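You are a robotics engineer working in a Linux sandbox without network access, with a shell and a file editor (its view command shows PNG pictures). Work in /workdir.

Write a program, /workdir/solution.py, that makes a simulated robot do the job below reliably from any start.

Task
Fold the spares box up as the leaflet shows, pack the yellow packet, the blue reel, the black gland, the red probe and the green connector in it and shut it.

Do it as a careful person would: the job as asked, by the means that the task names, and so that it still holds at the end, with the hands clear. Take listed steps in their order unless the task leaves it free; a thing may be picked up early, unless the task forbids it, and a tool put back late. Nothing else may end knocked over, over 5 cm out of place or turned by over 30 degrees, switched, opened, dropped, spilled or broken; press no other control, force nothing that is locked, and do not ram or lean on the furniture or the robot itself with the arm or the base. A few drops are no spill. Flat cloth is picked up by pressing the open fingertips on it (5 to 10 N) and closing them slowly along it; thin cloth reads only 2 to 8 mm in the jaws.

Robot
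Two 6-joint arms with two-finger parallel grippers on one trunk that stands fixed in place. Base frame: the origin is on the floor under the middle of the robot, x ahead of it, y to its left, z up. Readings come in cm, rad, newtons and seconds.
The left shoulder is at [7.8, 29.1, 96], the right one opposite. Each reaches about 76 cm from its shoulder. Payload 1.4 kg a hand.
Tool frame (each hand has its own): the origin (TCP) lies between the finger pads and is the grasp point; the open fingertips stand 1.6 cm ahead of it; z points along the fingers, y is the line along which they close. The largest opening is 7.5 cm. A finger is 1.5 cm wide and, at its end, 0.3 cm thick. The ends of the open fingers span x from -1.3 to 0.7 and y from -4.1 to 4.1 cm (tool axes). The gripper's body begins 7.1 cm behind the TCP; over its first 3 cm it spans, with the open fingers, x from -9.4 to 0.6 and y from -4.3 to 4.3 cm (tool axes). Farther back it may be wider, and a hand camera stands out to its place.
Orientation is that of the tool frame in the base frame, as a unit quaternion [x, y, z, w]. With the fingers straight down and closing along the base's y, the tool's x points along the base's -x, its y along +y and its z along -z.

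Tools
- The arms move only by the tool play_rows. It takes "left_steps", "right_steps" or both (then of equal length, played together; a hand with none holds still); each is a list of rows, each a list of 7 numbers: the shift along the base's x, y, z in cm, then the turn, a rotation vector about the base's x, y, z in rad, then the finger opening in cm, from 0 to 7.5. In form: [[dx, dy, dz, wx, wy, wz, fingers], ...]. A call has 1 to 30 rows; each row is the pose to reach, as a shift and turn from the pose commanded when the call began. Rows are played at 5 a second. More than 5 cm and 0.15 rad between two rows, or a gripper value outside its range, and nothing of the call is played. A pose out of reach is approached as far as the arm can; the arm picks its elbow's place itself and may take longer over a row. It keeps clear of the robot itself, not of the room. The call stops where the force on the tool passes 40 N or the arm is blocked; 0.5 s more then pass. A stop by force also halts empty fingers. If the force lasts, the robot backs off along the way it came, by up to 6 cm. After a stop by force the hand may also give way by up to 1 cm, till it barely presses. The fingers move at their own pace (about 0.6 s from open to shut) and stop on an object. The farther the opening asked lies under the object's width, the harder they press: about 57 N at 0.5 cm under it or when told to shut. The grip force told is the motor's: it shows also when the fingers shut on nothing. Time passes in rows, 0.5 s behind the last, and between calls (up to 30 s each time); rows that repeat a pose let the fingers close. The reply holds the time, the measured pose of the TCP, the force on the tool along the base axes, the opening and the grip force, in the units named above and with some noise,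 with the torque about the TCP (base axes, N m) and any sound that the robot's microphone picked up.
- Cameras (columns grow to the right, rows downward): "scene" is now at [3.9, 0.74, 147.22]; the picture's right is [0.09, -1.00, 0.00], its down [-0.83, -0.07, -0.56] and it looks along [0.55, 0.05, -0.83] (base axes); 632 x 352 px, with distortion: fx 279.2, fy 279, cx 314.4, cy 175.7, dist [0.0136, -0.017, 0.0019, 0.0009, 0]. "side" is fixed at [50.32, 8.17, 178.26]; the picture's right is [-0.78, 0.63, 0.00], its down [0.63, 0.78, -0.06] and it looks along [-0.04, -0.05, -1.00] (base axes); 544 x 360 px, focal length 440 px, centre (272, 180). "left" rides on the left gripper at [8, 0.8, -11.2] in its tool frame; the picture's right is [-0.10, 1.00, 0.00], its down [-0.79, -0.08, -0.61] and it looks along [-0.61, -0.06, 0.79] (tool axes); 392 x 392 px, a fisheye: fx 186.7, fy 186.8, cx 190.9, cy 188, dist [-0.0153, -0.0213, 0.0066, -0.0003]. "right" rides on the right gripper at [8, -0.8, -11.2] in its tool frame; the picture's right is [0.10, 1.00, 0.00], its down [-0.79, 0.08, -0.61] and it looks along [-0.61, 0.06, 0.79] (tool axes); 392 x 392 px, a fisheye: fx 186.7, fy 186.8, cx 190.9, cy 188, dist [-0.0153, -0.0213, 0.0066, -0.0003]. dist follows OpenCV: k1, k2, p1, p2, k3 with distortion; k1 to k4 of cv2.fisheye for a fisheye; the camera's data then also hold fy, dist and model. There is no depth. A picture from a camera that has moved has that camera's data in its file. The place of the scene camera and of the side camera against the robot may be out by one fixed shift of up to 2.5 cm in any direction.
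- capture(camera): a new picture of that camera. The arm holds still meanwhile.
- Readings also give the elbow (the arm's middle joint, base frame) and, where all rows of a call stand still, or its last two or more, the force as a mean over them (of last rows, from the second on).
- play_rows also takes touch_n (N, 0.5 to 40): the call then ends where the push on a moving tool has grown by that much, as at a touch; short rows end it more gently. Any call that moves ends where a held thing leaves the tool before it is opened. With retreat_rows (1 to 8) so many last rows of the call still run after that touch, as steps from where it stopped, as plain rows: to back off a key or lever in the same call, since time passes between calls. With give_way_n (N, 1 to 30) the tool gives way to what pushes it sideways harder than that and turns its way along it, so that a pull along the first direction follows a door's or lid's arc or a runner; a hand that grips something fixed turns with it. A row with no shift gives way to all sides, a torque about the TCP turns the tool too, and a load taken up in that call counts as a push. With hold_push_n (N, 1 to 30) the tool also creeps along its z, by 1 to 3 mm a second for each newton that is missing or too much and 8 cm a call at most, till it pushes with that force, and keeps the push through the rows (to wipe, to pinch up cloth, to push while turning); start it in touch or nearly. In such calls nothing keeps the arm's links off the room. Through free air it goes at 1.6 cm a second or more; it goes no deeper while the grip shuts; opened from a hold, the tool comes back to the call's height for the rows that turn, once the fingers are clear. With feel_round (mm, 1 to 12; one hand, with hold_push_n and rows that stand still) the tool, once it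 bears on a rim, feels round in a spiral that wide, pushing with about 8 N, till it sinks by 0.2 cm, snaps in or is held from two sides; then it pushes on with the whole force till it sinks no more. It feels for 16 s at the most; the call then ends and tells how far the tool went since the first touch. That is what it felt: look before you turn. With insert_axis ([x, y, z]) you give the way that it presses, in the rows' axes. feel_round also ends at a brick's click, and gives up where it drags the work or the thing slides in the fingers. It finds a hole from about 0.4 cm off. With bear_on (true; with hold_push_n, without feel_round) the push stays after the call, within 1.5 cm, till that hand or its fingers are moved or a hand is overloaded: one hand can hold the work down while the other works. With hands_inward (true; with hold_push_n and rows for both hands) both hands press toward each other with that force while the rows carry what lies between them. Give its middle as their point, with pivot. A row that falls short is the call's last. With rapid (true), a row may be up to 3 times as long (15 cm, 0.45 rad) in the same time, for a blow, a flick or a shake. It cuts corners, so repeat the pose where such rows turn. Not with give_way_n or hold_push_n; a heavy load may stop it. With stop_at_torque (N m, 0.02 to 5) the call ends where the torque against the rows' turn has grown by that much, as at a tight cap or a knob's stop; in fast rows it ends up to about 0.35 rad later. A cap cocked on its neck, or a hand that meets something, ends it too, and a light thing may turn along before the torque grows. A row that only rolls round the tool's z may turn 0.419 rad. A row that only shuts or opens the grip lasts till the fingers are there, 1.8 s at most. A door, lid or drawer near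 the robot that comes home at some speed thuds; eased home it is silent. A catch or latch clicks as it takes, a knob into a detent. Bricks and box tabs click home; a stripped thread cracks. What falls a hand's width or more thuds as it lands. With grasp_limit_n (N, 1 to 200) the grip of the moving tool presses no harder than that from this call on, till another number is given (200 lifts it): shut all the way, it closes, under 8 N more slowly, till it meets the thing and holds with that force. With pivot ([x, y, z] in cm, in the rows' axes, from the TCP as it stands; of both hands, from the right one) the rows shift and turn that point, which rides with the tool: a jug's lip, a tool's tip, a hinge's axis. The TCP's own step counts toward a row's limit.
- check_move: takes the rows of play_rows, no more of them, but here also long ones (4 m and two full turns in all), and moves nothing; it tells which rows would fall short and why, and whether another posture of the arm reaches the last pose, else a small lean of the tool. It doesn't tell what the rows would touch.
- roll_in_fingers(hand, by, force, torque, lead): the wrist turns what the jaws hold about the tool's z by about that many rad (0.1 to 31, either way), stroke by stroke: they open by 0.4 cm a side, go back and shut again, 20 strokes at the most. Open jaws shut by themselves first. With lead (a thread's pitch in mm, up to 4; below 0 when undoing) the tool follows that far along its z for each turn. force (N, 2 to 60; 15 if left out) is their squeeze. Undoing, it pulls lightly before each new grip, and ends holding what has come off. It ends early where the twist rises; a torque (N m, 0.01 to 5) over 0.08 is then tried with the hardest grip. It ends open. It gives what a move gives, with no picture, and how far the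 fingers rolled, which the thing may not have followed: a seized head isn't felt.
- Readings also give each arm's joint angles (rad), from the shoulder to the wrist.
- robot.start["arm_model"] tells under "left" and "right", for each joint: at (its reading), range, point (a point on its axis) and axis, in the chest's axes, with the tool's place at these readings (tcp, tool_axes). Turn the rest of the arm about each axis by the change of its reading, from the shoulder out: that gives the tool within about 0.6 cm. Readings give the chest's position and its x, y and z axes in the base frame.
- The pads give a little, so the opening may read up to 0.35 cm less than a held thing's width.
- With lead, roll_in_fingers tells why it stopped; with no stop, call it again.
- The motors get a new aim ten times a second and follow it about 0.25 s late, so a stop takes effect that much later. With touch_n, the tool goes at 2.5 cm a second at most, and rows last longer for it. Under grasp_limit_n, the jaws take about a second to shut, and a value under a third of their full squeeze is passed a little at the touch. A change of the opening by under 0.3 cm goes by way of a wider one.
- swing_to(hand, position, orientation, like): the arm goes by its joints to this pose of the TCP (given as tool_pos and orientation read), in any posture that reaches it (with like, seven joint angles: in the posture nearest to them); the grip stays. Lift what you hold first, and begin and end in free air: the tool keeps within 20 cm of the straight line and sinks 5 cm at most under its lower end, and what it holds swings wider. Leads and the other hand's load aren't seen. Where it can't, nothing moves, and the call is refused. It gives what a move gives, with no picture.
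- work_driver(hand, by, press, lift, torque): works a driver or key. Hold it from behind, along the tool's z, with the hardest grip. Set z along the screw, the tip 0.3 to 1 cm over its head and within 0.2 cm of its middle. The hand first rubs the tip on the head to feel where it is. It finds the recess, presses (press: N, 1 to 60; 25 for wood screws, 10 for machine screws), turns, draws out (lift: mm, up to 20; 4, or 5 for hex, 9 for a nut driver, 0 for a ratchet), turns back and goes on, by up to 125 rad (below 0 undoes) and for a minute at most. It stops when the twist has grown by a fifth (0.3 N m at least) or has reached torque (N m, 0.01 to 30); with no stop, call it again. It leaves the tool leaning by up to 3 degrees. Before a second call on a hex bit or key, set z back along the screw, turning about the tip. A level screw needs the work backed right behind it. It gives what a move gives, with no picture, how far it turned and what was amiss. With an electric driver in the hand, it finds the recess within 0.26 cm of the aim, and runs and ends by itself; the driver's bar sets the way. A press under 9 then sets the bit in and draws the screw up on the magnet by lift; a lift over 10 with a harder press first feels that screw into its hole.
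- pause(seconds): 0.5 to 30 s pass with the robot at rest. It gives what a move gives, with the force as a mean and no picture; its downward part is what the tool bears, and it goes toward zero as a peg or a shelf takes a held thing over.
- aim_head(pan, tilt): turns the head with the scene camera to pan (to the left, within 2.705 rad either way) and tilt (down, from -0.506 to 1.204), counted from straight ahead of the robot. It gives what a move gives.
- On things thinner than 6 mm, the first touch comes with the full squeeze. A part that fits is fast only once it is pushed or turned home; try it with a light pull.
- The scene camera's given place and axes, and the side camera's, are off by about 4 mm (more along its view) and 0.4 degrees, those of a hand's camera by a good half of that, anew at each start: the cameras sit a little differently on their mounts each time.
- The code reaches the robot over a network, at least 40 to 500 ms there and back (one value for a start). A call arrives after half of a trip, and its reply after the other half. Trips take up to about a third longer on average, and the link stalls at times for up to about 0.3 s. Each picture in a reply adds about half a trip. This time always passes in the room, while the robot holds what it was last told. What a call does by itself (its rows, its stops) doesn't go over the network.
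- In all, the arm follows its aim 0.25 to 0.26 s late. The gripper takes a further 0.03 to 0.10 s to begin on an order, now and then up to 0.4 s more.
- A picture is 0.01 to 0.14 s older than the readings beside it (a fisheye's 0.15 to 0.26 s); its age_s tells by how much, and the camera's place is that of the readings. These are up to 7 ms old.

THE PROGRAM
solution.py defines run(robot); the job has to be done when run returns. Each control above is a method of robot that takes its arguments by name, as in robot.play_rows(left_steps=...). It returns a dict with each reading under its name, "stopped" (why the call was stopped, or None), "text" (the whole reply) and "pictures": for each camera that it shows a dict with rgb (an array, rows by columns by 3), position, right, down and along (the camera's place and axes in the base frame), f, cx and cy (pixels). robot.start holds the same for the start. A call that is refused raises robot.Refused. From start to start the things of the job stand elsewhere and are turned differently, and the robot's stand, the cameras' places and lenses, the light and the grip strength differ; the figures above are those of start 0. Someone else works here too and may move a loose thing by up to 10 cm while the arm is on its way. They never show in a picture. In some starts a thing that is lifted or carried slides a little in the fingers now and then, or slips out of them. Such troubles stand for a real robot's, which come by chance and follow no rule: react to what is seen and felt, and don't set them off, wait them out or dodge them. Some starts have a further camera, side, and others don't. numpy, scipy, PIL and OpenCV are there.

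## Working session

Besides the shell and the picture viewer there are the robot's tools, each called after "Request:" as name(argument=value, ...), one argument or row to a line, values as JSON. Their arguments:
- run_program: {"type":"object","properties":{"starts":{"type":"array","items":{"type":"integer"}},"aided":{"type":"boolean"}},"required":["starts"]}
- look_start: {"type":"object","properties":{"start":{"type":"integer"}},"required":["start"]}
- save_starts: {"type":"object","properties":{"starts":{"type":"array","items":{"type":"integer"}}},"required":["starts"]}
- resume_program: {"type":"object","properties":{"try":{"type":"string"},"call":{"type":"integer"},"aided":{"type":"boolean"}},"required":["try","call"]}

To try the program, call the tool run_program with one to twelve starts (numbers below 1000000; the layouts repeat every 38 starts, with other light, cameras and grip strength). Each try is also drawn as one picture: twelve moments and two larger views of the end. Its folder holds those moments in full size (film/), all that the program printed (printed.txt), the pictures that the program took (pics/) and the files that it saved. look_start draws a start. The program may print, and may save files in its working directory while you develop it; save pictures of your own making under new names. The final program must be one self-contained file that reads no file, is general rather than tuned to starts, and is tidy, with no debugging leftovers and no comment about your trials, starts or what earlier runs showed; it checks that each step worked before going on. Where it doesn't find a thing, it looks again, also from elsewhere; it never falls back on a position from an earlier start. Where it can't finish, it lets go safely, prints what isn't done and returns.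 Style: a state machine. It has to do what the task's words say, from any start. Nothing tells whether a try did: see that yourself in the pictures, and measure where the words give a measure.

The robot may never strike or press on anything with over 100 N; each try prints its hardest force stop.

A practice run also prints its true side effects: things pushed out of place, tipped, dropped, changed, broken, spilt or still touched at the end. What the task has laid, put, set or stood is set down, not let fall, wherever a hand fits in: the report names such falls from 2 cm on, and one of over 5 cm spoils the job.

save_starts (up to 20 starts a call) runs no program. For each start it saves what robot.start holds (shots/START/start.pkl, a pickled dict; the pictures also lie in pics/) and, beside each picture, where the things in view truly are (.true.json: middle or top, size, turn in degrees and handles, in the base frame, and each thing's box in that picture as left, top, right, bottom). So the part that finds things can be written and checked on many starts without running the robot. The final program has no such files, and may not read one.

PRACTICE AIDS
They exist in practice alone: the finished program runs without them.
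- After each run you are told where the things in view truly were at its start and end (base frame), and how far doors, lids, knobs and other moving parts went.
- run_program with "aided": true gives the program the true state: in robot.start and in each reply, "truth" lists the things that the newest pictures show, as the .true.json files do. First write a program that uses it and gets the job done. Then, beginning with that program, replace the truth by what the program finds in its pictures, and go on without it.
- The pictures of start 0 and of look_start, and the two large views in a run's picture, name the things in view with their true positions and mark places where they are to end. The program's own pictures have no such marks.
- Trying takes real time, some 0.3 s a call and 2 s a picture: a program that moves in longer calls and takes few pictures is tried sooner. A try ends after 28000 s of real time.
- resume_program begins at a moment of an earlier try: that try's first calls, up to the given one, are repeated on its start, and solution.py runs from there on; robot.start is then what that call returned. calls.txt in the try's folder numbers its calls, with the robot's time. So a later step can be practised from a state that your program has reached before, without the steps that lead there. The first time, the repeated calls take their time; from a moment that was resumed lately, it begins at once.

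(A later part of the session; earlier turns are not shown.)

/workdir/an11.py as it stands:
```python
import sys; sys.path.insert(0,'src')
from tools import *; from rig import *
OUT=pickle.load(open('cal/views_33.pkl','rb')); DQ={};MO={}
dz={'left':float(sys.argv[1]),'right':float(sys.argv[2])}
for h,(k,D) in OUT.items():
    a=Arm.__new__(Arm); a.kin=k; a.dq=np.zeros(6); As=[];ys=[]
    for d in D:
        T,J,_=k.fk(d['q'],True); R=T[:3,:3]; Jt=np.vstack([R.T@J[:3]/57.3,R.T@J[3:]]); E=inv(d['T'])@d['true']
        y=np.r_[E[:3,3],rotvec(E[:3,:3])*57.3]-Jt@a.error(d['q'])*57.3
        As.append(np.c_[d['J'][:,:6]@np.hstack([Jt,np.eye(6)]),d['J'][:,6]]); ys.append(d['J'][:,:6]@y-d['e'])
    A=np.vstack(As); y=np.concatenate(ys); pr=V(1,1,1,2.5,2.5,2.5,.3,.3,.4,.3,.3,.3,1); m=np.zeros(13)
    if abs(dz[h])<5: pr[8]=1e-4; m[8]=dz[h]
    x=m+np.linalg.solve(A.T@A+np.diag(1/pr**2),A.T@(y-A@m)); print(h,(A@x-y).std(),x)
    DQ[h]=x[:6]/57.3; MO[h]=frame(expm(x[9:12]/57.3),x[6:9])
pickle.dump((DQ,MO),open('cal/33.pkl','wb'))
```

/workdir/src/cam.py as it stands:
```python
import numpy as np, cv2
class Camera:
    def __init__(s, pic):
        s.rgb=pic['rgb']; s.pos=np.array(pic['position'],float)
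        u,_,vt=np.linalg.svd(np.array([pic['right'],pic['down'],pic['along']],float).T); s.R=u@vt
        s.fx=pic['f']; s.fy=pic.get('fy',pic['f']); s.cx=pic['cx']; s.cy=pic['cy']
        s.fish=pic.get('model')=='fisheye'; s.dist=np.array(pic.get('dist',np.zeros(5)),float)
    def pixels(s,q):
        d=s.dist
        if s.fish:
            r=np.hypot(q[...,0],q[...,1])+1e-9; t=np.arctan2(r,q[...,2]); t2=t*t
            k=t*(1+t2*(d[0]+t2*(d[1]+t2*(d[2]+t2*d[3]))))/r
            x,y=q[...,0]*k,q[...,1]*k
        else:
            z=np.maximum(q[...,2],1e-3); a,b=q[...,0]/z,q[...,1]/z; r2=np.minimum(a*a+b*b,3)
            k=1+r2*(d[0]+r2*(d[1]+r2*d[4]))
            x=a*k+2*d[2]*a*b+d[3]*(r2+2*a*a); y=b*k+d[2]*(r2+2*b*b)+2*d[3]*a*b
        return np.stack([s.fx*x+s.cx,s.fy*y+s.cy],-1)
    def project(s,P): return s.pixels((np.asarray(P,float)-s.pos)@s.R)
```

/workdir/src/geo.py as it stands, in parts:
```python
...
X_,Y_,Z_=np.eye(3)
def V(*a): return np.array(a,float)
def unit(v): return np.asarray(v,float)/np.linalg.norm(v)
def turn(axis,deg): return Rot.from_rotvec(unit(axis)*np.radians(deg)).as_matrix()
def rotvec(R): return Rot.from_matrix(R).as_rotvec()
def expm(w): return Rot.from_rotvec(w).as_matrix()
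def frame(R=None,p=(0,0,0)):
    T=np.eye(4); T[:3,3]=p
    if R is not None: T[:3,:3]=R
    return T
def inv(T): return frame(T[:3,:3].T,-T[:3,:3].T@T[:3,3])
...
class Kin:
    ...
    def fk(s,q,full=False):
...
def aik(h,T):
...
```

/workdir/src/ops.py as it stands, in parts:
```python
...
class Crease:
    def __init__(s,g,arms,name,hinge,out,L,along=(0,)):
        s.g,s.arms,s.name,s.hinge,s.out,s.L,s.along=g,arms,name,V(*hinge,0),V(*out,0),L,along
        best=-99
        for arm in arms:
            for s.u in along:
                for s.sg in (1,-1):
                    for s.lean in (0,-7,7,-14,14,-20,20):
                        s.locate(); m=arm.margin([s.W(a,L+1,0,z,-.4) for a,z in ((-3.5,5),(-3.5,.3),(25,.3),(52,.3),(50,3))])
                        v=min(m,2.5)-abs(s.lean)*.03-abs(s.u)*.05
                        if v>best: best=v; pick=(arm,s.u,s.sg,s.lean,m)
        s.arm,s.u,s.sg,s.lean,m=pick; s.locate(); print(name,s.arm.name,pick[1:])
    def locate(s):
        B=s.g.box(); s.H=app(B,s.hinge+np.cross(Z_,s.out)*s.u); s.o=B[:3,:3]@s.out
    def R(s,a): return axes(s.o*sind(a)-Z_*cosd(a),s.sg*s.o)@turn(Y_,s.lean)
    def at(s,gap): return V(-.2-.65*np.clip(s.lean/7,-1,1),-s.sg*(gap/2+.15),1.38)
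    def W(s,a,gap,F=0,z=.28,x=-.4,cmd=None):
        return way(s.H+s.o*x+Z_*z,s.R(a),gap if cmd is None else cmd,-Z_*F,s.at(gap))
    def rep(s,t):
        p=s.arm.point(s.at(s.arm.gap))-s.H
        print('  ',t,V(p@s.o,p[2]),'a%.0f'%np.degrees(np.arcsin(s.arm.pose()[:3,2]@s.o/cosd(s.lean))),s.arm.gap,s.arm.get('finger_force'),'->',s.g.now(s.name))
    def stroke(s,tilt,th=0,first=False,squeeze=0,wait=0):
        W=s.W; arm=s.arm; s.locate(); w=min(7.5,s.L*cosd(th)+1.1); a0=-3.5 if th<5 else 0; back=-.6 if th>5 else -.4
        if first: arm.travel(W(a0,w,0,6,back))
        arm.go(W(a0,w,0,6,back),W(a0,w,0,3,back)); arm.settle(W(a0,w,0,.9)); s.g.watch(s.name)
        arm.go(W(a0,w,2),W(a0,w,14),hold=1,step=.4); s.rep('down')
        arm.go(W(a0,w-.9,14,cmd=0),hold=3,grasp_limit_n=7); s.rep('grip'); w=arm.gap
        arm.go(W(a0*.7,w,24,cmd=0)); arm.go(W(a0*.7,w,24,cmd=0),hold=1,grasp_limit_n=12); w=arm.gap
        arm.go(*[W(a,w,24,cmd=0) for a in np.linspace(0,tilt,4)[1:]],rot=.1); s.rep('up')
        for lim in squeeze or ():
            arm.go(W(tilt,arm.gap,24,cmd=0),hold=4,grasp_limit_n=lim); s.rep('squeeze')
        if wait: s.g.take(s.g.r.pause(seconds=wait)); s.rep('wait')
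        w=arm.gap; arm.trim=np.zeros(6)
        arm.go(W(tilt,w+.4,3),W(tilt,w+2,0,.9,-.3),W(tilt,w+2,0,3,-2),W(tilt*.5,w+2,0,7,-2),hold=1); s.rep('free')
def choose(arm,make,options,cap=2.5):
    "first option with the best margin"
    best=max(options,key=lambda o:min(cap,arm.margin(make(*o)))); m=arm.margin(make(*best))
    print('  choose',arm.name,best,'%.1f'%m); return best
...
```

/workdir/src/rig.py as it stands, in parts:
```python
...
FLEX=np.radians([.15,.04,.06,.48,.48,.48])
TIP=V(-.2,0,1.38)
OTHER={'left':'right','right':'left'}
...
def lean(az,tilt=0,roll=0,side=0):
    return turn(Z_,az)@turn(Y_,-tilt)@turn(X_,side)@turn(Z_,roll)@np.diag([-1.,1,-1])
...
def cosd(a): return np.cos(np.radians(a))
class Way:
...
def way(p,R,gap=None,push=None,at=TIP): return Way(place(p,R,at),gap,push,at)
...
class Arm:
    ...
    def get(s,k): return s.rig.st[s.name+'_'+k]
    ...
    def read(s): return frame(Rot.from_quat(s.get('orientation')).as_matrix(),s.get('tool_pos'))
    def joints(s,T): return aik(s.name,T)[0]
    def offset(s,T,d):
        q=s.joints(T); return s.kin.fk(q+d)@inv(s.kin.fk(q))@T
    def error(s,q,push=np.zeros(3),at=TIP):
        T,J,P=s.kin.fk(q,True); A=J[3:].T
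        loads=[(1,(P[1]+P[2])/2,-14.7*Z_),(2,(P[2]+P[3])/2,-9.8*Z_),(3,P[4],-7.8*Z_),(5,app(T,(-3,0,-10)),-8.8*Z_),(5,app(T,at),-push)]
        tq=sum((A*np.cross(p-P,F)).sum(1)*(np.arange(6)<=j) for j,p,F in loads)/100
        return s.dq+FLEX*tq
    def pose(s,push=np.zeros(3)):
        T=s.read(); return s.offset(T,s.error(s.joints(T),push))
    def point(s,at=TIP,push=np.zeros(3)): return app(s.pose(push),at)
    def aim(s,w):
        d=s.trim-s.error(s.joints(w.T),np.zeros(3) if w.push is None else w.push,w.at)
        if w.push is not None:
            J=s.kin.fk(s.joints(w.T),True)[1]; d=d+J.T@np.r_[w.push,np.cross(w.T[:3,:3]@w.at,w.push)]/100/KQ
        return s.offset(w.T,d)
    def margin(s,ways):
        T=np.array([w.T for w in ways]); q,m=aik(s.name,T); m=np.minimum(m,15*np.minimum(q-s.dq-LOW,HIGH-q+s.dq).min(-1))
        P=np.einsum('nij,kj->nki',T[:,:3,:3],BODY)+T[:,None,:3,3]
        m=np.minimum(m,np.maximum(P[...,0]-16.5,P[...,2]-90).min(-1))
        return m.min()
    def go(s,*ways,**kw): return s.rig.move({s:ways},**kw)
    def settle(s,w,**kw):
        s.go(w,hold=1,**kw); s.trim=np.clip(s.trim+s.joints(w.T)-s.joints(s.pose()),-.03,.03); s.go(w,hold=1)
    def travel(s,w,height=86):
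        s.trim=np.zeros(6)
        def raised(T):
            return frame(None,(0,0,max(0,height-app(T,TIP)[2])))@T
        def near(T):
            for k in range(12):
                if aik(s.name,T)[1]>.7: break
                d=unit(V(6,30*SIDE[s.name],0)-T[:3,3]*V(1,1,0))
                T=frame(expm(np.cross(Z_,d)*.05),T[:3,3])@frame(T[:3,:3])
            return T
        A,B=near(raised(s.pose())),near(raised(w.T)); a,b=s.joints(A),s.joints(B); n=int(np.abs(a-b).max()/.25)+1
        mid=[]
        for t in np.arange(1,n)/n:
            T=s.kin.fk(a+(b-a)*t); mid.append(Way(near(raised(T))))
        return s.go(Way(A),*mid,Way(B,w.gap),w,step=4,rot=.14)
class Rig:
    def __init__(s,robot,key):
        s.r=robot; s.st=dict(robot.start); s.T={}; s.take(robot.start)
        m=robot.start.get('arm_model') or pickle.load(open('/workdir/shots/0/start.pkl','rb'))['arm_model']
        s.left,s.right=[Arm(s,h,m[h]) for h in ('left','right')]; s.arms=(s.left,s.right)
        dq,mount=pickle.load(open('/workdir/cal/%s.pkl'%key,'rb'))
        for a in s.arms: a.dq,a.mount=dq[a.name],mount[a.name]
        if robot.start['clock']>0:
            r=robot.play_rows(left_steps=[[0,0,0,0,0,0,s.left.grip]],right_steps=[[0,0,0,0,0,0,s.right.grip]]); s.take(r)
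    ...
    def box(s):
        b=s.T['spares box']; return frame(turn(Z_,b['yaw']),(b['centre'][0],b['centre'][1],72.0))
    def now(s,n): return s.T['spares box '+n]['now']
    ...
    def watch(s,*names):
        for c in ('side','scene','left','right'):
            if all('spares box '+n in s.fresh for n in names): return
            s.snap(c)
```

```bash
cd /workdir
sed -i 's/As.append(np.c_\[d\[.J.\]\[:,:6\]@np.hstack(\[Jt,np.eye(6)\]),d\[.J.\]\[:,6\]\])/p=T[:3,3]-V(40,2,72); Jb=np.vstack([np.c_[R.T[:,:2],R.T@np.cross(Z_,p)\/57.3],np.c_[np.zeros((3,2)),R.T@Z_]]); As.append(np.c_[d["J"][:,:6]@np.hstack([Jt,np.eye(6),Jb]),d["J"][:,6]])/; s/.3,.3,.3,1); m=np.zeros(13)/.3,.3,.3,.02,.02,.3,1); m=np.zeros(16)/' an11.py && python an11.py 9 9
python - <<'E'
s=open('/workdir/src/rig.py').read()
s=s.replace("TIP=V(-.2,0,1.38)","TIP=V(.15,0,1.58)")
s=s.replace("""b=s.T['spares box']; return frame(turn(Z_,b['yaw']),(b['centre'][0],b['centre'][1],72.0))""",
"""b=s.T['spares box']; yaw=b['yaw']; c=V(*b['centre']); e=[]
        for n,Y in (('lid flap',25.57),('lid',12.27),('inner wall',-12.93)):
            t=s.T.get('spares box '+n)
            if t and t['name'] in s.fresh:
                d=turn(Z_,-yaw)@(V(*t['pivot'])-c)
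                if abs(d[1]-Y)<.3: e.append((-d[0]/Y,Y*Y))
        if e: yaw+=np.clip(np.degrees(sum(a*w for a,w in e)/(60+sum(w for a,w in e))),-.5,.5)
        return frame(turn(Z_,yaw),(c[0],c[1],72.0))""")
open('/workdir/src/rig.py','w').write(s)
s=open('/workdir/src/ops.py').read()
s=s.replace("V(-.2-.65*np.clip(s.lean/7,-1,1),-s.sg*(gap/2+.15),1.38)","V(.15-.55*np.clip(s.lean/7,-1,1),-s.sg*(gap/2+.15),1.58)")
s=s.replace("def rep(s,t):\n        p=s.arm.point(s.at(s.arm.gap))-s.H","def rep(s,t,F=0):\n        p=s.arm.point(s.at(s.arm.gap),-Z_*F)-s.H")
for a,F in (('down',14),('grip',14),('up',24),('squeeze',24)): s=s.replace("s.rep('%s')"%a,"s.rep('%s',%d)"%(a,F))
s=s.replace("arm.settle(W(a0,w,0,.9))","arm.settle(W(a0,w,0,1.1))")
open('/workdir/src/ops.py','w').write(s)
E
cat > solution.py <<'E'
import sys; sys.path.insert(0,'/workdir/src')
from ops import *
def run(robot):
    g=Rig(robot,33)
    g.left.travel(way((30,28,92),lean(0))); g.right.travel(way((30,-30,92),lean(0)))
    for n,sx in (('left',-1),('right',1)):
        c=Crease(g,[g.left],n+' side',(9.15*sx,0),(sx,0),5.1,(0,-2,2,-4,4))
        c.stroke(50,first=True); c.stroke(50,22); c.stroke(52,35,squeeze=(20,))
    g.left.travel(way((30,28,92),lean(0)))
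E
```

```text
left 0.6672493866076841 [-1.02 -0.64  0.44  1.27  0.88  1.59 -0.21 -0.02  0.28  0.08  0.1  -0.02  0.55 -0.45 -0.89  0.55]
right 0.49821996652852746 [ 0.03 -0.58  0.09  0.1   0.97  0.69  0.04 -0.18 -0.48  0.29 -0.15  0.02  0.1   0.09  0.22  0.24]
```

Request:
run_program(
  starts=[33],
  aided=true,
)

```text
start 33: the program ran to its end; ended at 119 s after 61 calls; force stops 1, the hardest at 43 N; side effects: none; picture: runs/030_start33/film.png
truly, at the start (base frame, cm): spares box middle [39.9, 2.1, 72.1], turned -176.0 degrees; yellow packet middle [37.2, 27.1, 73.0], turned 24.0 degrees; spares box inside top [39.9, 1.9, 72.3], turned -176.0 degrees; blue reel middle [60.2, 26.9, 72.9], turned -42.0 degrees; black gland middle [33.8, 36.4, 73.1], turned 178.0 degrees; red probe middle [52.7, -43.5, 73.0], turned 3.0 degrees; green connector middle [60.2, -18.3, 73.0], turned -63.0 degrees; surge arrester socket middle [37.0, -58.5, 74.3], turned -83.0 degrees; black plug-in fuse middle [35.0, -66.0, 73.1], turned -86.0 degrees; black fuse holder middle [50.0, -60.5, 75.1], turned -94.0 degrees; red fuse holder middle [50.0, -66.5, 75.1], turned -85.0 degrees; red plug-in fuse middle [35.0, -72.0, 73.1], turned -98.0 degrees; spares box right front ear middle [27.5, 11.0, 72.1], turned to -0.0 degrees (shut 90.0, open 0.0); spares box inner wall middle [38.8, 17.5, 72.1], turned to -0.0 degrees (shut 90.0, open 0.0); spares box wall top middle [39.0, 14.7, 72.1], turned to -0.0 degrees (shut 90.0, open 0.0); spares box front wall middle [39.2, 11.8, 72.1], turned to -0.0 degrees (shut 90.0, open 0.0)
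truly, at the end (base frame, cm): spares box middle [38.9, 2.3, 72.1], turned -174.0 degrees; yellow packet middle [37.2, 27.1, 73.0], turned 24.0 degrees; spares box inside top [38.9, 2.1, 72.3], turned -174.0 degrees; blue reel middle [60.2, 26.9, 72.9], turned -42.0 degrees; black gland middle [33.8, 36.4, 73.1], turned 178.0 degrees; red probe middle [52.7, -43.5, 73.0], turned 3.0 degrees; green connector middle [60.2, -18.3, 73.0], turned -63.0 degrees; spares box inner wall middle [37.3, 17.6, 72.2], turned to -0.0 degrees (shut 90.0, open 0.0); spares box right lid wing middle [30.3, -18.0, 72.2], turned to 0.0 degrees (shut 90.0, open 0.0); spares box lid flap middle [41.7, -25.3, 72.1], turned to 0.0 degrees (shut 90.0, open 0.0); spares box wall top middle [37.6, 14.8, 72.2], turned to -0.0 degrees (shut 90.0, open 0.0); spares box lid middle [40.8, -16.6, 72.2], turned to -0.0 degrees (shut 90.0, open 0.0); spares box right front ear middle [26.2, 10.8, 72.2], turned to 0.2 degrees (shut 90.0, open 0.0); spares box front wall middle [37.9, 11.9, 72.2], turned to 0.1 degrees (shut 90.0, open 0.0); spares box right back ear middle [28.2, -8.6, 72.2], turned to 0.3 degrees (shut 90.0, open 0.0); spares box left front ear middle [49.4, 13.2, 72.7], turned to 0.8 degrees (shut 90.0, open 0.0)
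truly, parts that move: spares box right front ear turns from 90 (shut) to 0 (open) degrees: -0 at the start, -0 to 0.2 on the way, 0.2 at the end; spares box inner wall turns from 90 (shut) to 0 (open) degrees: -0 at the start, -0 to -0 on the way, -0 at the end; spares box wall top turns from 90 (shut) to 0 (open) degrees: -0 at the start, -0 to -0 on the way, -0 at the end; spares box front wall turns from 90 (shut) to 0 (open) degrees: -0 at the start, -0 to 0.6 on the way, 0.1 at the end; spares box right lid wing turns from 90 (shut) to 0 (open) degrees: 0 at the start, 0 to 0 on the way, 0 at the end; spares box lid flap turns from 90 (shut) to 0 (open) degrees: 0 at the start, 0 to 0 on the way, 0 at the end; spares box lid turns from 90 (shut) to 0 (open) degrees: 0 at the start, -0.1 to 0 on the way, -0 at the end; spares box right back ear turns from 90 (shut) to 0 (open) degrees: 0 at the start, 0 to 0.3 on the way, 0.3 at the end
left side left (4, 1, -20, np.float64(2.731057912857679))
   down [-0.12  0.18] a-3 6.15 0.0 -> 0.0
   grip [0.15 0.1 ] a-3 4.74 7.9 -> 0.0
  stopped: stopped in row 8 (left hand): the arm was blocked (hand on something outside); the commanded pose is now the measured one
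   up [0.9  2.03] a50 4.17 0.0 -> 20.8
   free [-3.16  5.87] a22 6.17 0.0 -> 15.7
   down [-0.99  0.29] a-3 5.86 0.0 -> 5.7
   grip [0.63 0.15] a-1 3.85 2.8 -> 4.1
  stopped: stopped in row 8 (left hand): the arm was blocked; the commanded pose is now the measured one
   up [1.98 2.57] a50 0.0 32.1 -> 12.8
   free [-3.6   4.74] a20 1.96 0.0 -> 12.6
   down [-1.47  0.32] a-4 5.19 0.1 -> 3.7
   grip [0.43 0.09] a-1 3.12 3.2 -> 3.7
  stopped: stopped in row 8 (left hand): the arm was blocked; the commanded pose is now the measured one
   up [1.66 2.43] a52 0.02 31.3 -> 12.2
  stopped: stopped in row 12 (left hand): the arm was blocked; the commanded pose is now the measured one
   squeeze [1.22 2.57] a54 0.02 31.1 -> 12.0
   free [-3.88  4.18] a20 2.04 0.1 -> 11.9
right side left (0, -1, -20, np.float64(2.579361493534872))
   down [ 1.31 -0.13] a2 6.17 0.0 -> 0.1
   grip [ 1.4  -0.19] a1 4.31 6.8 -> 0.1
  stopped: stopped in row 2 (left hand): the force on the tool passed its limit at 43 N (the readings are from after the stop); the commanded pose is now the measured one
   up [1.39 0.36] a49 0.0 39.0 -> 0.0
   free [-1.2   5.92] a27 1.96 0.0 -> -0.0
   down [-0.25  0.37] a1 5.84 0.1 -> 0.1
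   grip [-0.3   0.38] a1 5.69 7.4 -> 0.4
   up [-0.23  0.44] a47 2.07 0.1 -> 0.6
   free [-1.43  5.98] a27 4.09 0.1 -> 0.6
   down [-0.06  0.4 ] a1 5.29 0.0 -> -0.0
   grip [0.22 0.4 ] a1 4.21 4.9 -> -0.0
   up [0.56 0.36] a51 0.0 0.3 -> 0.1
   squeeze [0.48 0.27] a53 0.0 0.0 -> 0.1
   free [-1.23  6.02] a28 2.03 0.1 -> 0.1
```

```bash
cd /workdir && cat > an11.py <<'E'
import sys; sys.path.insert(0,'src')
from tools import *; from rig import *
OUT=pickle.load(open('cal/views_%s.pkl'%sys.argv[1],'rb')); DQ={};MO={};BA={}
for h,(k,D) in OUT.items():
  for name,pb,pt,pl in (('links',1e-3,1e-3,.5),('base+tilt+links',1,.5,.5),('base+tilt',1,.5,1e-3),('base',1,1e-3,1e-3)):
    a=Arm.__new__(Arm); a.kin=k; a.dq=np.zeros(6); As=[];ys=[]
    for d in D:
        T,J,P=k.fk(d['q'],True); R=T[:3,:3]; Jt=np.vstack([R.T@J[:3]/57.3,R.T@J[3:]]); E=inv(d['T'])@d['true']
        y=np.r_[E[:3,3],rotvec(E[:3,:3])*57.3]-Jt@a.error(d['q'])*57.3
        p=T[:3,3]-P[0]; Jb=np.vstack([np.c_[R.T,R.T@np.cross(X_,p)/57.3,R.T@np.cross(Y_,p)/57.3],np.c_[np.zeros((3,3)),R.T[:,:2]]])
        Jl=np.vstack([R.T@np.array([unit(P[2]-P[1]),unit(P[3]-P[2]),np.cross(J[3:,3],J[3:,4]),J[3:,1],unit(P[1]-P[0])]).T,np.zeros((3,5))])
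        As.append(np.c_[d['J'][:,:6]@np.hstack([Jt,np.eye(6),Jb,Jl]),d['J'][:,6]]); ys.append(d['J'][:,:6]@y-d['e'])
    A=np.vstack(As); y=np.concatenate(ys); pr=np.r_[1,1,1,2.5,2.5,2.5,.3,.3,.4,.3,.3,.3,[pb]*3,[pt]*2,[pl]*5,1]
    x=np.linalg.solve(A.T@A+np.diag(1/pr**2),A.T@y); print(h,name,'%.3f'%(A@x-y).std(),x[:6],x[6:9],x[12:17],x[17:])
    DQ[h]=x[:6]/57.3; MO[h]=frame(expm(x[9:12]/57.3),x[6:9]); BA[h]=x[12:15]
pickle.dump((DQ,MO,BA),open('cal/%s.pkl'%sys.argv[1],'wb'))
E
python an11.py 33; python an9.py 016_start25 25; python an11.py 25
```

```text
left links 0.849 [-0.46 -0.17 -0.14  1.46  0.98  1.3 ] [-0.15 -0.03  0.58] [ 0. -0. -0.  0. -0.] [ 0.31  0.4  -0.29  0.35  0.12  0.84]
left base+tilt+links 0.465 [ 0.09 -0.36  0.57  1.47  0.69  1.89] [-0.25 -0.03  0.05] [ 1.54 -0.25  0.46  0.1  -0.84] [ 0.   -0.07  0.13 -0.1  -0.9   0.16]
left base+tilt 0.483 [0.07 0.17 0.54 1.4  0.7  1.88] [-0.24 -0.04  0.16] [ 1.12 -0.07 -0.3  -0.15 -1.18] [-0.   -0.    0.   -0.   -0.    0.23]
left base 0.582 [-0.01 -0.79  0.95  1.2   0.93  1.7 ] [-0.24 -0.06  0.22] [ 1.3  -0.11  0.01  0.   -0.  ] [-0.   -0.   -0.   -0.   -0.    0.26]
right links 0.501 [ 0.19 -0.78 -0.03  0.32  0.98  0.65] [ 0.07 -0.17 -0.48] [ 0.  0.  0.  0. -0.] [ 0.01  0.15 -0.06 -0.09 -0.03  0.35]
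right base+tilt+links 0.421 [ 0.36 -0.55  0.1   0.26  1.03  0.79] [ 0.04 -0.16 -0.73] [ 0.41 -0.04  0.25  0.31 -0.16] [-0.06  0.07 -0.27 -0.01 -0.4   0.15]
right base+tilt 0.451 [ 0.28 -0.45 -0.11  0.46  1.08  0.71] [ 0.03 -0.17 -0.55] [ 0.23 -0.11 -0.35  0.38 -0.19] [-0.    0.   -0.   -0.   -0.    0.17]
right base 0.479 [ 0.26 -0.91  0.14  0.33  0.98  0.7 ] [ 0.04 -0.18 -0.5 ] [ 0.25 -0.02 -0.24  0.    0.  ] [-0.   -0.   -0.   -0.   -0.    0.16]
left 9 0.19977235207343805
right 10 0.25117172064932736
left links 0.856 [-0.21  0.72 -1.22  5.21  2.46 -1.77] [ 0.44 -0.69  0.92] [ 0. -0. -0.  0. -0.] [ 0.97  0.97 -0.16  1.09  0.3   0.38]
left base+tilt+links 0.472 [ 0.63  0.78  0.05  4.3   2.03 -1.01] [ 0.06 -0.37  0.07] [ 2.25 -0.37  1.22  0.05 -0.83] [ 0.09  0.28  0.06  0.09 -1.26  0.03]
left base+tilt 0.495 [ 0.7   0.48  0.56  4.16  2.15 -0.95] [ 0.05 -0.33  0.1 ] [ 2.27 -0.25 -0.01 -0.02 -0.79] [-0.    0.   -0.    0.   -0.   -0.01]
left base 0.554 [ 0.61 -0.01  0.79  3.96  2.49 -1.1 ] [ 0.05 -0.4   0.15] [ 2.34 -0.27  0.22  0.   -0.  ] [-0.   -0.   -0.    0.   -0.   -0.04]
right links 0.338 [-0.66 -0.7  -0.19  0.39  0.25  1.41] [-0.03  0.02 -0.09] [ 0.  0.  0.  0. -0.] [ 0.    0.13 -0.14  0.04  0.    0.51]
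right base+tilt+links 0.314 [-0.75 -0.73 -0.1   0.28  0.23  1.32] [-0.06  0.03 -0.24] [ 0.09  0.32  0.86 -0.15 -0.05] [ 0.06  0.19 -0.35 -0.06 -0.86  0.44]
right base+tilt 0.348 [-0.72 -0.88 -0.16  0.43  0.21  1.36] [-0.02 -0.   -0.09] [ 0.03  0.18 -0.19 -0.21  0.02] [-0.    0.   -0.   -0.   -0.    0.47]
right base 0.353 [-0.74 -0.7  -0.16  0.39  0.25  1.34] [-0.05  0.02 -0.12] [ 0.05  0.14 -0.21 -0.   -0.  ] [-0.    0.   -0.    0.    0.    0.46]
```

```bash
cd /workdir
python - <<'E'
s=open('/workdir/an11.py').read()
s=s.replace("(('links',1e-3,1e-3,.5),('base+tilt+links',1,.5,.5),('base+tilt',1,.5,1e-3),('base',1,1e-3,1e-3))","(('base+tilt',1.5,1,1e-3),)")
s=s.replace("BA[h]=x[12:15]","BA[h]=frame(None,P[0]+x[12:15])@frame(expm(V(x[15],x[16],0)/57.3))@frame(None,-P[0])")
open('/workdir/an11.py','w').write(s)
s=open('/workdir/src/rig.py').read()
s=s.replace("dq,mount=pickle","dq,mount,base=pickle").replace("a.dq,a.mount=dq[a.name],mount[a.name]","a.dq,a.mount,a.base=dq[a.name],mount[a.name],base[a.name]")
s=s.replace("T=s.read(); return s.offset(T,s.error(s.joints(T),push))","T=s.read(); return s.base@s.offset(T,s.error(aik(s.name,T)[0],push))")
s=s.replace("def joints(s,T): return aik(s.name,T)[0]","def joints(s,T): return aik(s.name,inv(s.base)@T)[0]")
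s=s.replace("q=s.joints(T); return s.kin.fk(q+d)","q=aik(s.name,T)[0]; return s.kin.fk(q+d)")
s=s.replace("return s.offset(w.T,d)","return s.offset(inv(s.base)@w.T,d)")
s=s.replace("T=np.array([w.T for w in ways]);","T=inv(s.base)@np.array([w.T for w in ways]);")
s=s.replace("if aik(s.name,T)[1]>.7: break","if s.margin([Way(T)])>.7: break")
s=s.replace("T=s.kin.fk(a+(b-a)*t)","T=s.base@s.kin.fk(a+(b-a)*t)")
open('/workdir/src/rig.py','w').write(s)
E
python an11.py 33
```

```text
left base+tilt 0.483 [0.07 0.18 0.53 1.4  0.69 1.88] [-0.24 -0.04  0.16] [ 1.12 -0.07 -0.3  -0.15 -1.19] [-0.   -0.    0.   -0.   -0.    0.23]
right base+tilt 0.451 [ 0.28 -0.45 -0.12  0.46  1.08  0.71] [ 0.03 -0.17 -0.55] [ 0.23 -0.11 -0.35  0.38 -0.2 ] [-0.    0.   -0.   -0.   -0.    0.17]
```

Request:
run_program(
  starts=[33],
  aided=true,
)

```text
start 33: the program ran to its end; ended at 119 s after 61 calls; force stops 0; side effects: none; picture: runs/031_start33/film.png
truly, at the start (base frame, cm): spares box middle [39.9, 2.1, 72.1], turned -176.0 degrees; yellow packet middle [37.2, 27.1, 73.0], turned 24.0 degrees; spares box inside top [39.9, 1.9, 72.3], turned -176.0 degrees; blue reel middle [60.2, 26.9, 72.9], turned -42.0 degrees; black gland middle [33.8, 36.4, 73.1], turned 178.0 degrees; red probe middle [52.7, -43.5, 73.0], turned 3.0 degrees; green connector middle [60.2, -18.3, 73.0], turned -63.0 degrees; surge arrester socket middle [37.0, -58.5, 74.3], turned -83.0 degrees; black plug-in fuse middle [35.0, -66.0, 73.1], turned -86.0 degrees; black fuse holder middle [50.0, -60.5, 75.1], turned -94.0 degrees; red fuse holder middle [50.0, -66.5, 75.1], turned -85.0 degrees; red plug-in fuse middle [35.0, -72.0, 73.1], turned -98.0 degrees; spares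 box right front ear middle [27.5, 11.0, 72.1], turned to -0.0 degrees (shut 90.0, open 0.0); spares box inner wall middle [38.8, 17.5, 72.1], turned to -0.0 degrees (shut 90.0, open 0.0); spares box wall top middle [39.0, 14.7, 72.1], turned to -0.0 degrees (shut 90.0, open 0.0); spares box front wall middle [39.2, 11.8, 72.1], turned to -0.0 degrees (shut 90.0, open 0.0)
truly, at the end (base frame, cm): spares box middle [37.0, 2.4, 72.2], turned -172.0 degrees; yellow packet middle [37.2, 27.1, 73.0], turned 24.0 degrees; spares box inside top [37.0, 2.2, 72.3], turned -172.0 degrees; blue reel middle [60.2, 26.9, 72.9], turned -42.0 degrees; black gland middle [33.8, 36.4, 73.1], turned 178.0 degrees; red probe middle [52.7, -43.5, 73.0], turned 3.0 degrees; green connector middle [60.2, -18.3, 73.0], turned -63.0 degrees; spares box inner wall middle [34.8, 17.7, 72.2], turned to -0.0 degrees (shut 90.0, open 0.0); spares box lid flap middle [40.9, -25.0, 72.1], turned to -0.0 degrees (shut 90.0, open 0.0); spares box wall top middle [35.2, 14.8, 72.2], turned to -0.0 degrees (shut 90.0, open 0.0); spares box right lid wing middle [29.2, -18.2, 72.2], turned to 0.1 degrees (shut 90.0, open 0.0); spares box front wall middle [35.6, 12.0, 72.2], turned to 0.1 degrees (shut 90.0, open 0.0); spares box right front ear middle [24.1, 10.4, 72.2], turned to 0.5 degrees (shut 90.0, open 0.0); spares box lid middle [39.6, -16.4, 72.1], turned to 0.0 degrees (shut 90.0, open 0.0); spares box left front ear middle [47.2, 13.6, 72.6], turned to 0.6 degrees (shut 90.0, open 0.0); spares box right back ear middle [26.8, -8.9, 72.2], turned to 0.6 degrees (shut 90.0, open 0.0)
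truly, parts that move: spares box right front ear turns from 90 (shut) to 0 (open) degrees: -0 at the start, -0 to 0.5 on the way, 0.5 at the end; spares box inner wall turns from 90 (shut) to 0 (open) degrees: -0 at the start, -0 to -0 on the way, -0 at the end; spares box wall top turns from 90 (shut) to 0 (open) degrees: -0 at the start, -0 to -0 on the way, -0 at the end; spares box front wall turns from 90 (shut) to 0 (open) degrees: -0 at the start, -0 to 0.4 on the way, 0.1 at the end; spares box right lid wing turns from 90 (shut) to 0 (open) degrees: 0 at the start, 0 to 0.1 on the way, 0.1 at the end; spares box lid flap turns from 90 (shut) to 0 (open) degrees: 0 at the start, 0 to 0 on the way, -0 at the end; spares box lid turns from 90 (shut) to 0 (open) degrees: 0 at the start, 0 to 0 on the way, 0 at the end; spares box right back ear turns from 90 (shut) to 0 (open) degrees: 0 at the start, 0 to 0.6 on the way, 0.6 at the end
left side left (2, 1, -20, np.float64(2.7496736053995647))
   down [-0.1   0.16] a-3 6.17 0.0 -> 0.0
   grip [0.12 0.1 ] a-3 5.26 7.9 -> 0.2
  stopped: stopped in row 8 (left hand): the arm was blocked (hand on something outside); the commanded pose is now the measured one
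   up [1.4  2.41] a51 4.17 0.0 -> 20.6
   free [-3.13  5.8 ] a21 6.16 0.1 -> 20.6
   down [-1.01  0.26] a-2 5.8 0.1 -> 5.7
   grip [0.48 0.09] a-0 3.93 5.0 -> 1.7
  stopped: stopped in row 8 (left hand): the arm was blocked; the commanded pose is now the measured one
   up [1.83 2.22] a49 0.02 9.8 -> 10.6
   free [-3.32  4.94] a20 2.07 0.0 -> 10.5
   down [-1.26  0.28] a-3 5.23 0.1 -> 2.3
   grip [0.66 0.07] a-1 2.81 3.1 -> 0.9
  stopped: stopped in row 8 (left hand): the arm was blocked; the commanded pose is now the measured one
   up [1.96 2.18] a53 0.01 6.6 -> 9.6
  stopped: stopped in row 11 (left hand): the arm was blocked (hand on something outside); the commanded pose is now the measured one
   squeeze [0.59 1.76] a52 0.01 6.2 -> 9.4
   free [-3.7   4.55] a21 2.06 0.1 -> 9.4
right side left (-2, -1, -14, np.float64(2.8379645844094235))
   down [0.73 0.  ] a0 6.22 0.1 -> 0.0
   grip [0.76 0.04] a-1 4.07 5.4 -> 0.1
   up [0.78 0.19] a51 0.01 10.9 -> 0.1
   free [-0.61  4.85] a30 2.05 0.1 -> 0.0
   down [0.7  0.01] a3 5.84 0.1 -> 0.0
   grip [0.78 0.01] a2 3.53 0.1 -> 0.0
   up [1.26 0.15] a54 0.0 40.5 -> 0.0
   free [-0.71  4.87] a30 1.97 0.1 -> 0.0
   down [0.61 0.01] a3 5.25 0.1 -> 0.0
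   grip [0.82 0.02] a1 2.88 5.4 -> -0.1
   up [1.09 0.15] a56 0.01 32.9 -> 0.0
   squeeze [1.08 0.14] a56 0.01 32.4 -> 0.0
   free [-0.5   4.77] a31 2.02 0.0 -> 0.0
```

```bash
cd /workdir && sed -n 1,22p runs/031_start33/calls.txt | cut -c1-260; ls runs/031_start33/film
```

```text
1 1.8 s play_rows
2 4.0 s play_rows
3 8.6 s play_rows
4 9.8 s play_rows
5 10.7 s play_rows
6 11.7 s play_rows
7 16.1 s play_rows
8 17.5 s play_rows
9 18.5 s play_rows
10 19.5 s play_rows
11 22.1 s play_rows
12 24.8 s play_rows
13 26.6 s play_rows
14 27.6 s play_rows
15 28.6 s play_rows
16 33.2 s play_rows
17 34.7 s play_rows
18 35.6 s play_rows
19 37.0 s play_rows
20 39.7 s play_rows
21 42.3 s play_rows
22 44.1 s play_rows
00_0s.png
01_16s.png
02_28s.png
03_33s.png
04_45s.png
05_57s.png
06_68s.png
07_81s.png
08_95s.png
09_100s.png
10_113s.png
11_119s.png
```

View /workdir/runs/031_start33/film.png

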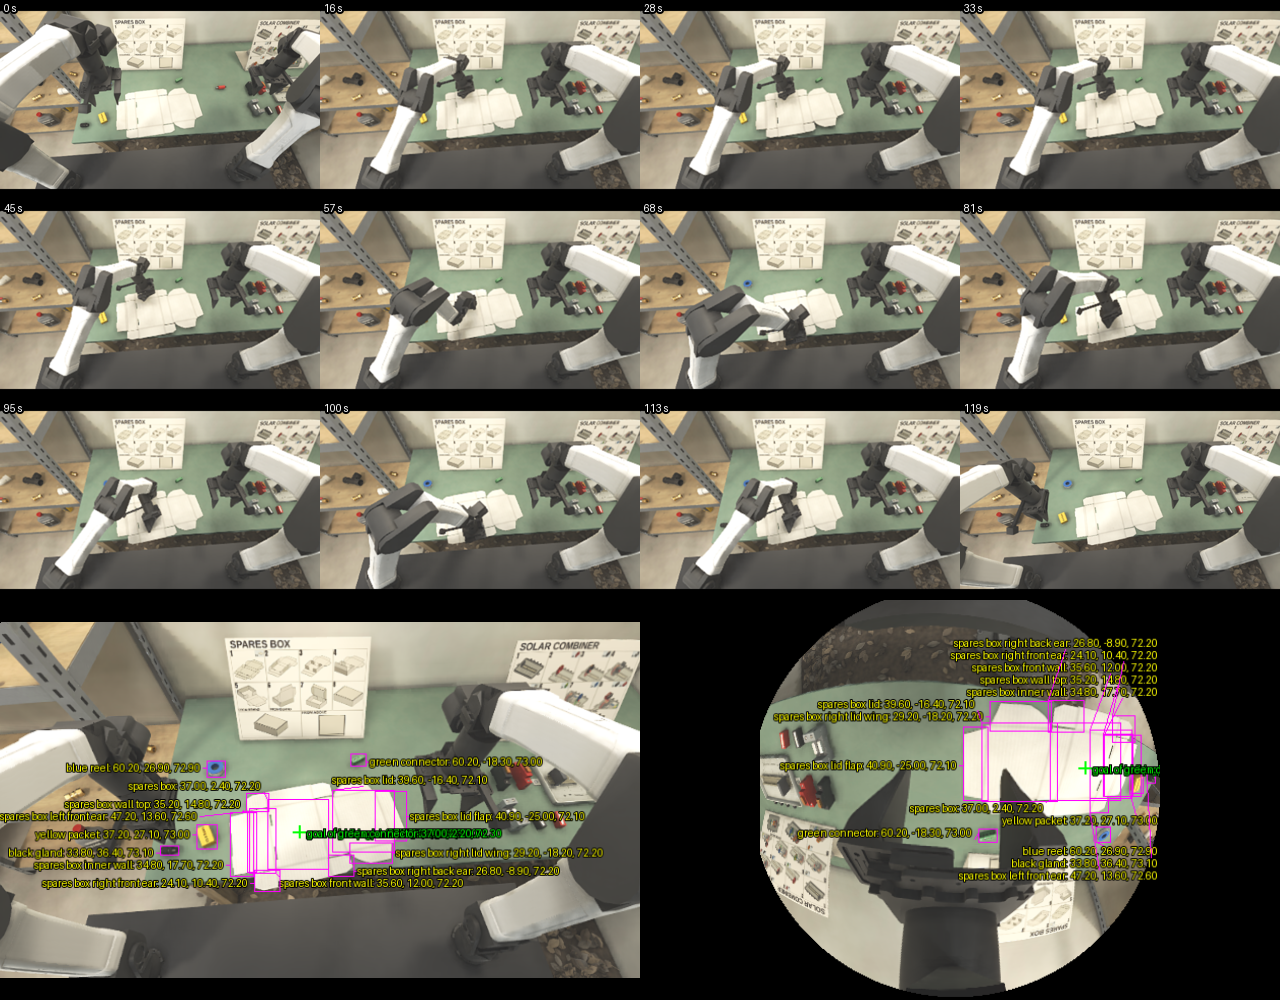

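```bash
cd /workdir && python - <<'E'
s=open('/workdir/src/ops.py').read()
a=s.index("    def stroke(");b=s.index("def choose")
s=s[:a]+'''    def stroke(s,tilt,th=0,first=False,squeeze=0,wait=0):
        W=s.W; arm=s.arm; s.locate(); w=min(7.5,s.L*cosd(th)+1.2); a0=-3.5 if th<5 else 0; x=-.25
        if first: arm.travel(W(a0,w,0,6,x))
        arm.go(W(a0,w,0,6,x),W(a0,w,0,3.5,x)); arm.settle(W(a0,w,0,1.2 if th<5 else 2,x)); s.g.watch(s.name); s.rep('hover')
        arm.go(W(a0,w,0,1,x),W(a0,w,0,-.3,x),hold=1,step=.4); s.rep('touch',arm.get('force')[2])
        p=arm.point(s.at(w),-Z_*arm.get('force')[2]); s.H[2]=p[2]-.28; x=(p-s.H)@s.o
        arm.go(W(a0,w,14,x=x),step=.6); s.rep('down',14)
        arm.go(W(a0,w-.9,14,x=x,cmd=0),hold=3,grasp_limit_n=7); s.rep('grip',14); w=arm.gap
        arm.go(W(a0*.7,w,22,x=x,cmd=0)); arm.go(W(a0*.7,w,22,x=x,cmd=0),hold=1,grasp_limit_n=12); w=arm.gap
        arm.go(*[W(a,w,22-a/5,x=x,cmd=0) for a in np.linspace(0,tilt,4)[1:]],rot=.1); s.rep('up',12)
        for lim in squeeze or ():
            arm.go(W(tilt,arm.gap,12,x=x,cmd=0),hold=4,grasp_limit_n=lim); s.rep('squeeze',12)
        w=arm.gap; arm.trim=np.zeros(6)
        arm.go(W(tilt,w+.4,3),W(tilt,w+2,0,.9,-.3),W(tilt,w+2,0,3,-2),W(tilt*.5,w+2,0,7,-2),hold=1); s.rep('free')
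'''+s[b:]
s=s.replace("min(m,2.5)","min(m,1.5)")
open('/workdir/src/ops.py','w').write(s)
E
```

```text
(no output)
```

Request:
run_program(
  starts=[33],
  aided=true,
)

```text
start 33: the program ran to its end; ended at 118 s after 67 calls; force stops 0; side effects: none; picture: runs/032_start33/film.png
truly, at the start (base frame, cm): spares box middle [39.9, 2.1, 72.1], turned -176.0 degrees; yellow packet middle [37.2, 27.1, 73.0], turned 24.0 degrees; spares box inside top [39.9, 1.9, 72.3], turned -176.0 degrees; blue reel middle [60.2, 26.9, 72.9], turned -42.0 degrees; black gland middle [33.8, 36.4, 73.1], turned 178.0 degrees; red probe middle [52.7, -43.5, 73.0], turned 3.0 degrees; green connector middle [60.2, -18.3, 73.0], turned -63.0 degrees; surge arrester socket middle [37.0, -58.5, 74.3], turned -83.0 degrees; black plug-in fuse middle [35.0, -66.0, 73.1], turned -86.0 degrees; black fuse holder middle [50.0, -60.5, 75.1], turned -94.0 degrees; red fuse holder middle [50.0, -66.5, 75.1], turned -85.0 degrees; red plug-in fuse middle [35.0, -72.0, 73.1], turned -98.0 degrees; spares box right front ear middle [27.5, 11.0, 72.1], turned to -0.0 degrees (shut 90.0, open 0.0); spares box inner wall middle [38.8, 17.5, 72.1], turned to -0.0 degrees (shut 90.0, open 0.0); spares box wall top middle [39.0, 14.7, 72.1], turned to -0.0 degrees (shut 90.0, open 0.0); spares box front wall middle [39.2, 11.8, 72.1], turned to -0.0 degrees (shut 90.0, open 0.0)
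truly, at the end (base frame, cm): spares box middle [39.4, 2.0, 72.1], turned -176.0 degrees; yellow packet middle [37.2, 27.1, 73.0], turned 24.0 degrees; spares box inside top [39.4, 1.9, 72.3], turned -176.0 degrees; blue reel middle [60.2, 26.9, 72.9], turned -42.0 degrees; black gland middle [33.8, 36.4, 73.1], turned 178.0 degrees; red probe middle [52.7, -43.5, 73.0], turned 3.0 degrees; green connector middle [60.2, -18.3, 73.0], turned -63.0 degrees; spares box right lid wing middle [30.2, -17.9, 72.2], turned to 0.0 degrees (shut 90.0, open 0.0); spares box lid flap middle [41.4, -25.6, 72.1], turned to -0.0 degrees (shut 90.0, open 0.0); spares box inner wall middle [38.3, 17.4, 72.2], turned to 0.0 degrees (shut 90.0, open 0.0); spares box wall top middle [38.5, 14.6, 72.2], turned to 0.0 degrees (shut 90.0, open 0.0); spares box lid middle [40.8, -16.8, 72.2], turned to -0.0 degrees (shut 90.0, open 0.0); spares box right front ear middle [27.1, 10.9, 72.2], turned to 0.2 degrees (shut 90.0, open 0.0); spares box front wall middle [38.7, 11.7, 72.2], turned to 0.1 degrees (shut 90.0, open 0.0); spares box right back ear middle [28.5, -8.5, 72.2], turned to 0.2 degrees (shut 90.0, open 0.0); spares box left front ear middle [49.6, 12.6, 74.0], turned to -0.0 degrees (shut 90.0, open 0.0)
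truly, parts that move: spares box right front ear turns from 90 (shut) to 0 (open) degrees: -0 at the start, -0 to 0.2 on the way, 0.2 at the end; spares box inner wall turns from 90 (shut) to 0 (open) degrees: -0 at the start, -0 to -0 on the way, 0 at the end; spares box wall top turns from 90 (shut) to 0 (open) degrees: -0 at the start, -0 to -0 on the way, 0 at the end; spares box front wall turns from 90 (shut) to 0 (open) degrees: -0 at the start, -0 to 0.3 on the way, 0.1 at the end; spares box right lid wing turns from 90 (shut) to 0 (open) degrees: 0 at the start, 0 to 0 on the way, 0 at the end; spares box lid flap turns from 90 (shut) to 0 (open) degrees: 0 at the start, 0 to 0 on the way, -0 at the end; spares box lid turns from 90 (shut) to 0 (open) degrees: 0 at the start, -0.1 to 0 on the way, -0 at the end; spares box right back ear turns from 90 (shut) to 0 (open) degrees: 0 at the start, 0 to 0.2 on the way, 0.2 at the end
left side left (0, 1, -20, np.float64(1.772835413671551))
   hover [-0.3  1. ] a-4 6.31 0.1 -> 0.0
   touch [-0.16  0.37] a-4 6.3 0.0 -> 0.0
   down [0.14 0.09] a-3 6.23 0.1 -> 0.0
   grip [0.47 0.05] a-3 5.03 4.9 -> 0.0
   up [0.35 0.31] a47 3.3 0.1 -> 15.6
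   free [-1.96  7.25] a25 5.28 0.1 -> 15.6
   hover [-0.26  1.93] a0 5.88 0.0 -> 15.6
   touch [-0.24  0.12] a0 5.9 0.5 -> 15.6
   down [0.02 0.24] a-0 5.9 0.1 -> 15.6
   grip [0.02 0.25] a-0 5.0 8.2 -> 15.7
   up [0.   0.51] a48 4.54 8.4 -> 66.1
   free [-1.89  7.34] a26 6.53 0.0 -> 29.7
   hover [-0.43  1.74] a-0 5.45 0.1 -> 29.7
   touch [-0.19  0.17] a-0 5.48 0.6 -> 29.7
   down [-0.09  0.18] a-0 5.45 0.0 -> 29.7
   grip [0.07 0.22] a-1 4.59 7.2 -> 29.7
   up [-0.01  0.51] a50 3.95 9.8 -> 84.3
   squeeze [0.04 0.63] a51 3.75 15.1 -> 86.7
   free [-2.17  7.05] a26 5.75 0.1 -> 45.4
right side left (0, -1, -20, np.float64(2.1839970388155683))
   hover [-0.31  1.16] a-4 6.37 0.0 -> 0.0
   touch [-0.33  0.19] a-3 6.37 0.0 -> 0.0
   down [-0.1  0.2] a-3 6.37 0.8 -> 0.1
   grip [-0.02  0.22] a-3 5.56 6.2 -> 0.1
   up [0.28 0.32] a47 1.99 0.0 -> 0.1
   free [-2.03  6.84] a25 3.94 0.0 -> 0.2
   hover [-0.2   1.94] a0 5.95 0.1 -> 0.2
   touch [-0.48  0.2 ] a-0 5.94 0.1 -> 0.2
   down [-0.43  0.17] a1 5.95 0.0 -> 0.2
   grip [-0.27  0.19] a1 5.16 8.0 -> 0.6
   up [0.13 0.4 ] a47 0.31 0.1 -> 0.3
   free [-1.91  6.76] a25 2.27 0.0 -> 0.3
   hover [-0.15  1.87] a0 5.37 0.0 -> 0.3
   touch [-0.38  0.18] a-0 5.41 0.1 -> 0.3
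   down [-0.19  0.24] a1 5.41 0.2 -> 0.3
   grip [-0.12  0.24] a1 4.97 8.2 -> 1.0
   up [-0.08  0.4 ] a49 1.49 0.0 -> 0.4
   squeeze [-0.05  0.15] a51 0.0 10.5 -> 0.3
   free [-2.03  6.69] a27 1.99 0.1 -> 0.3
```

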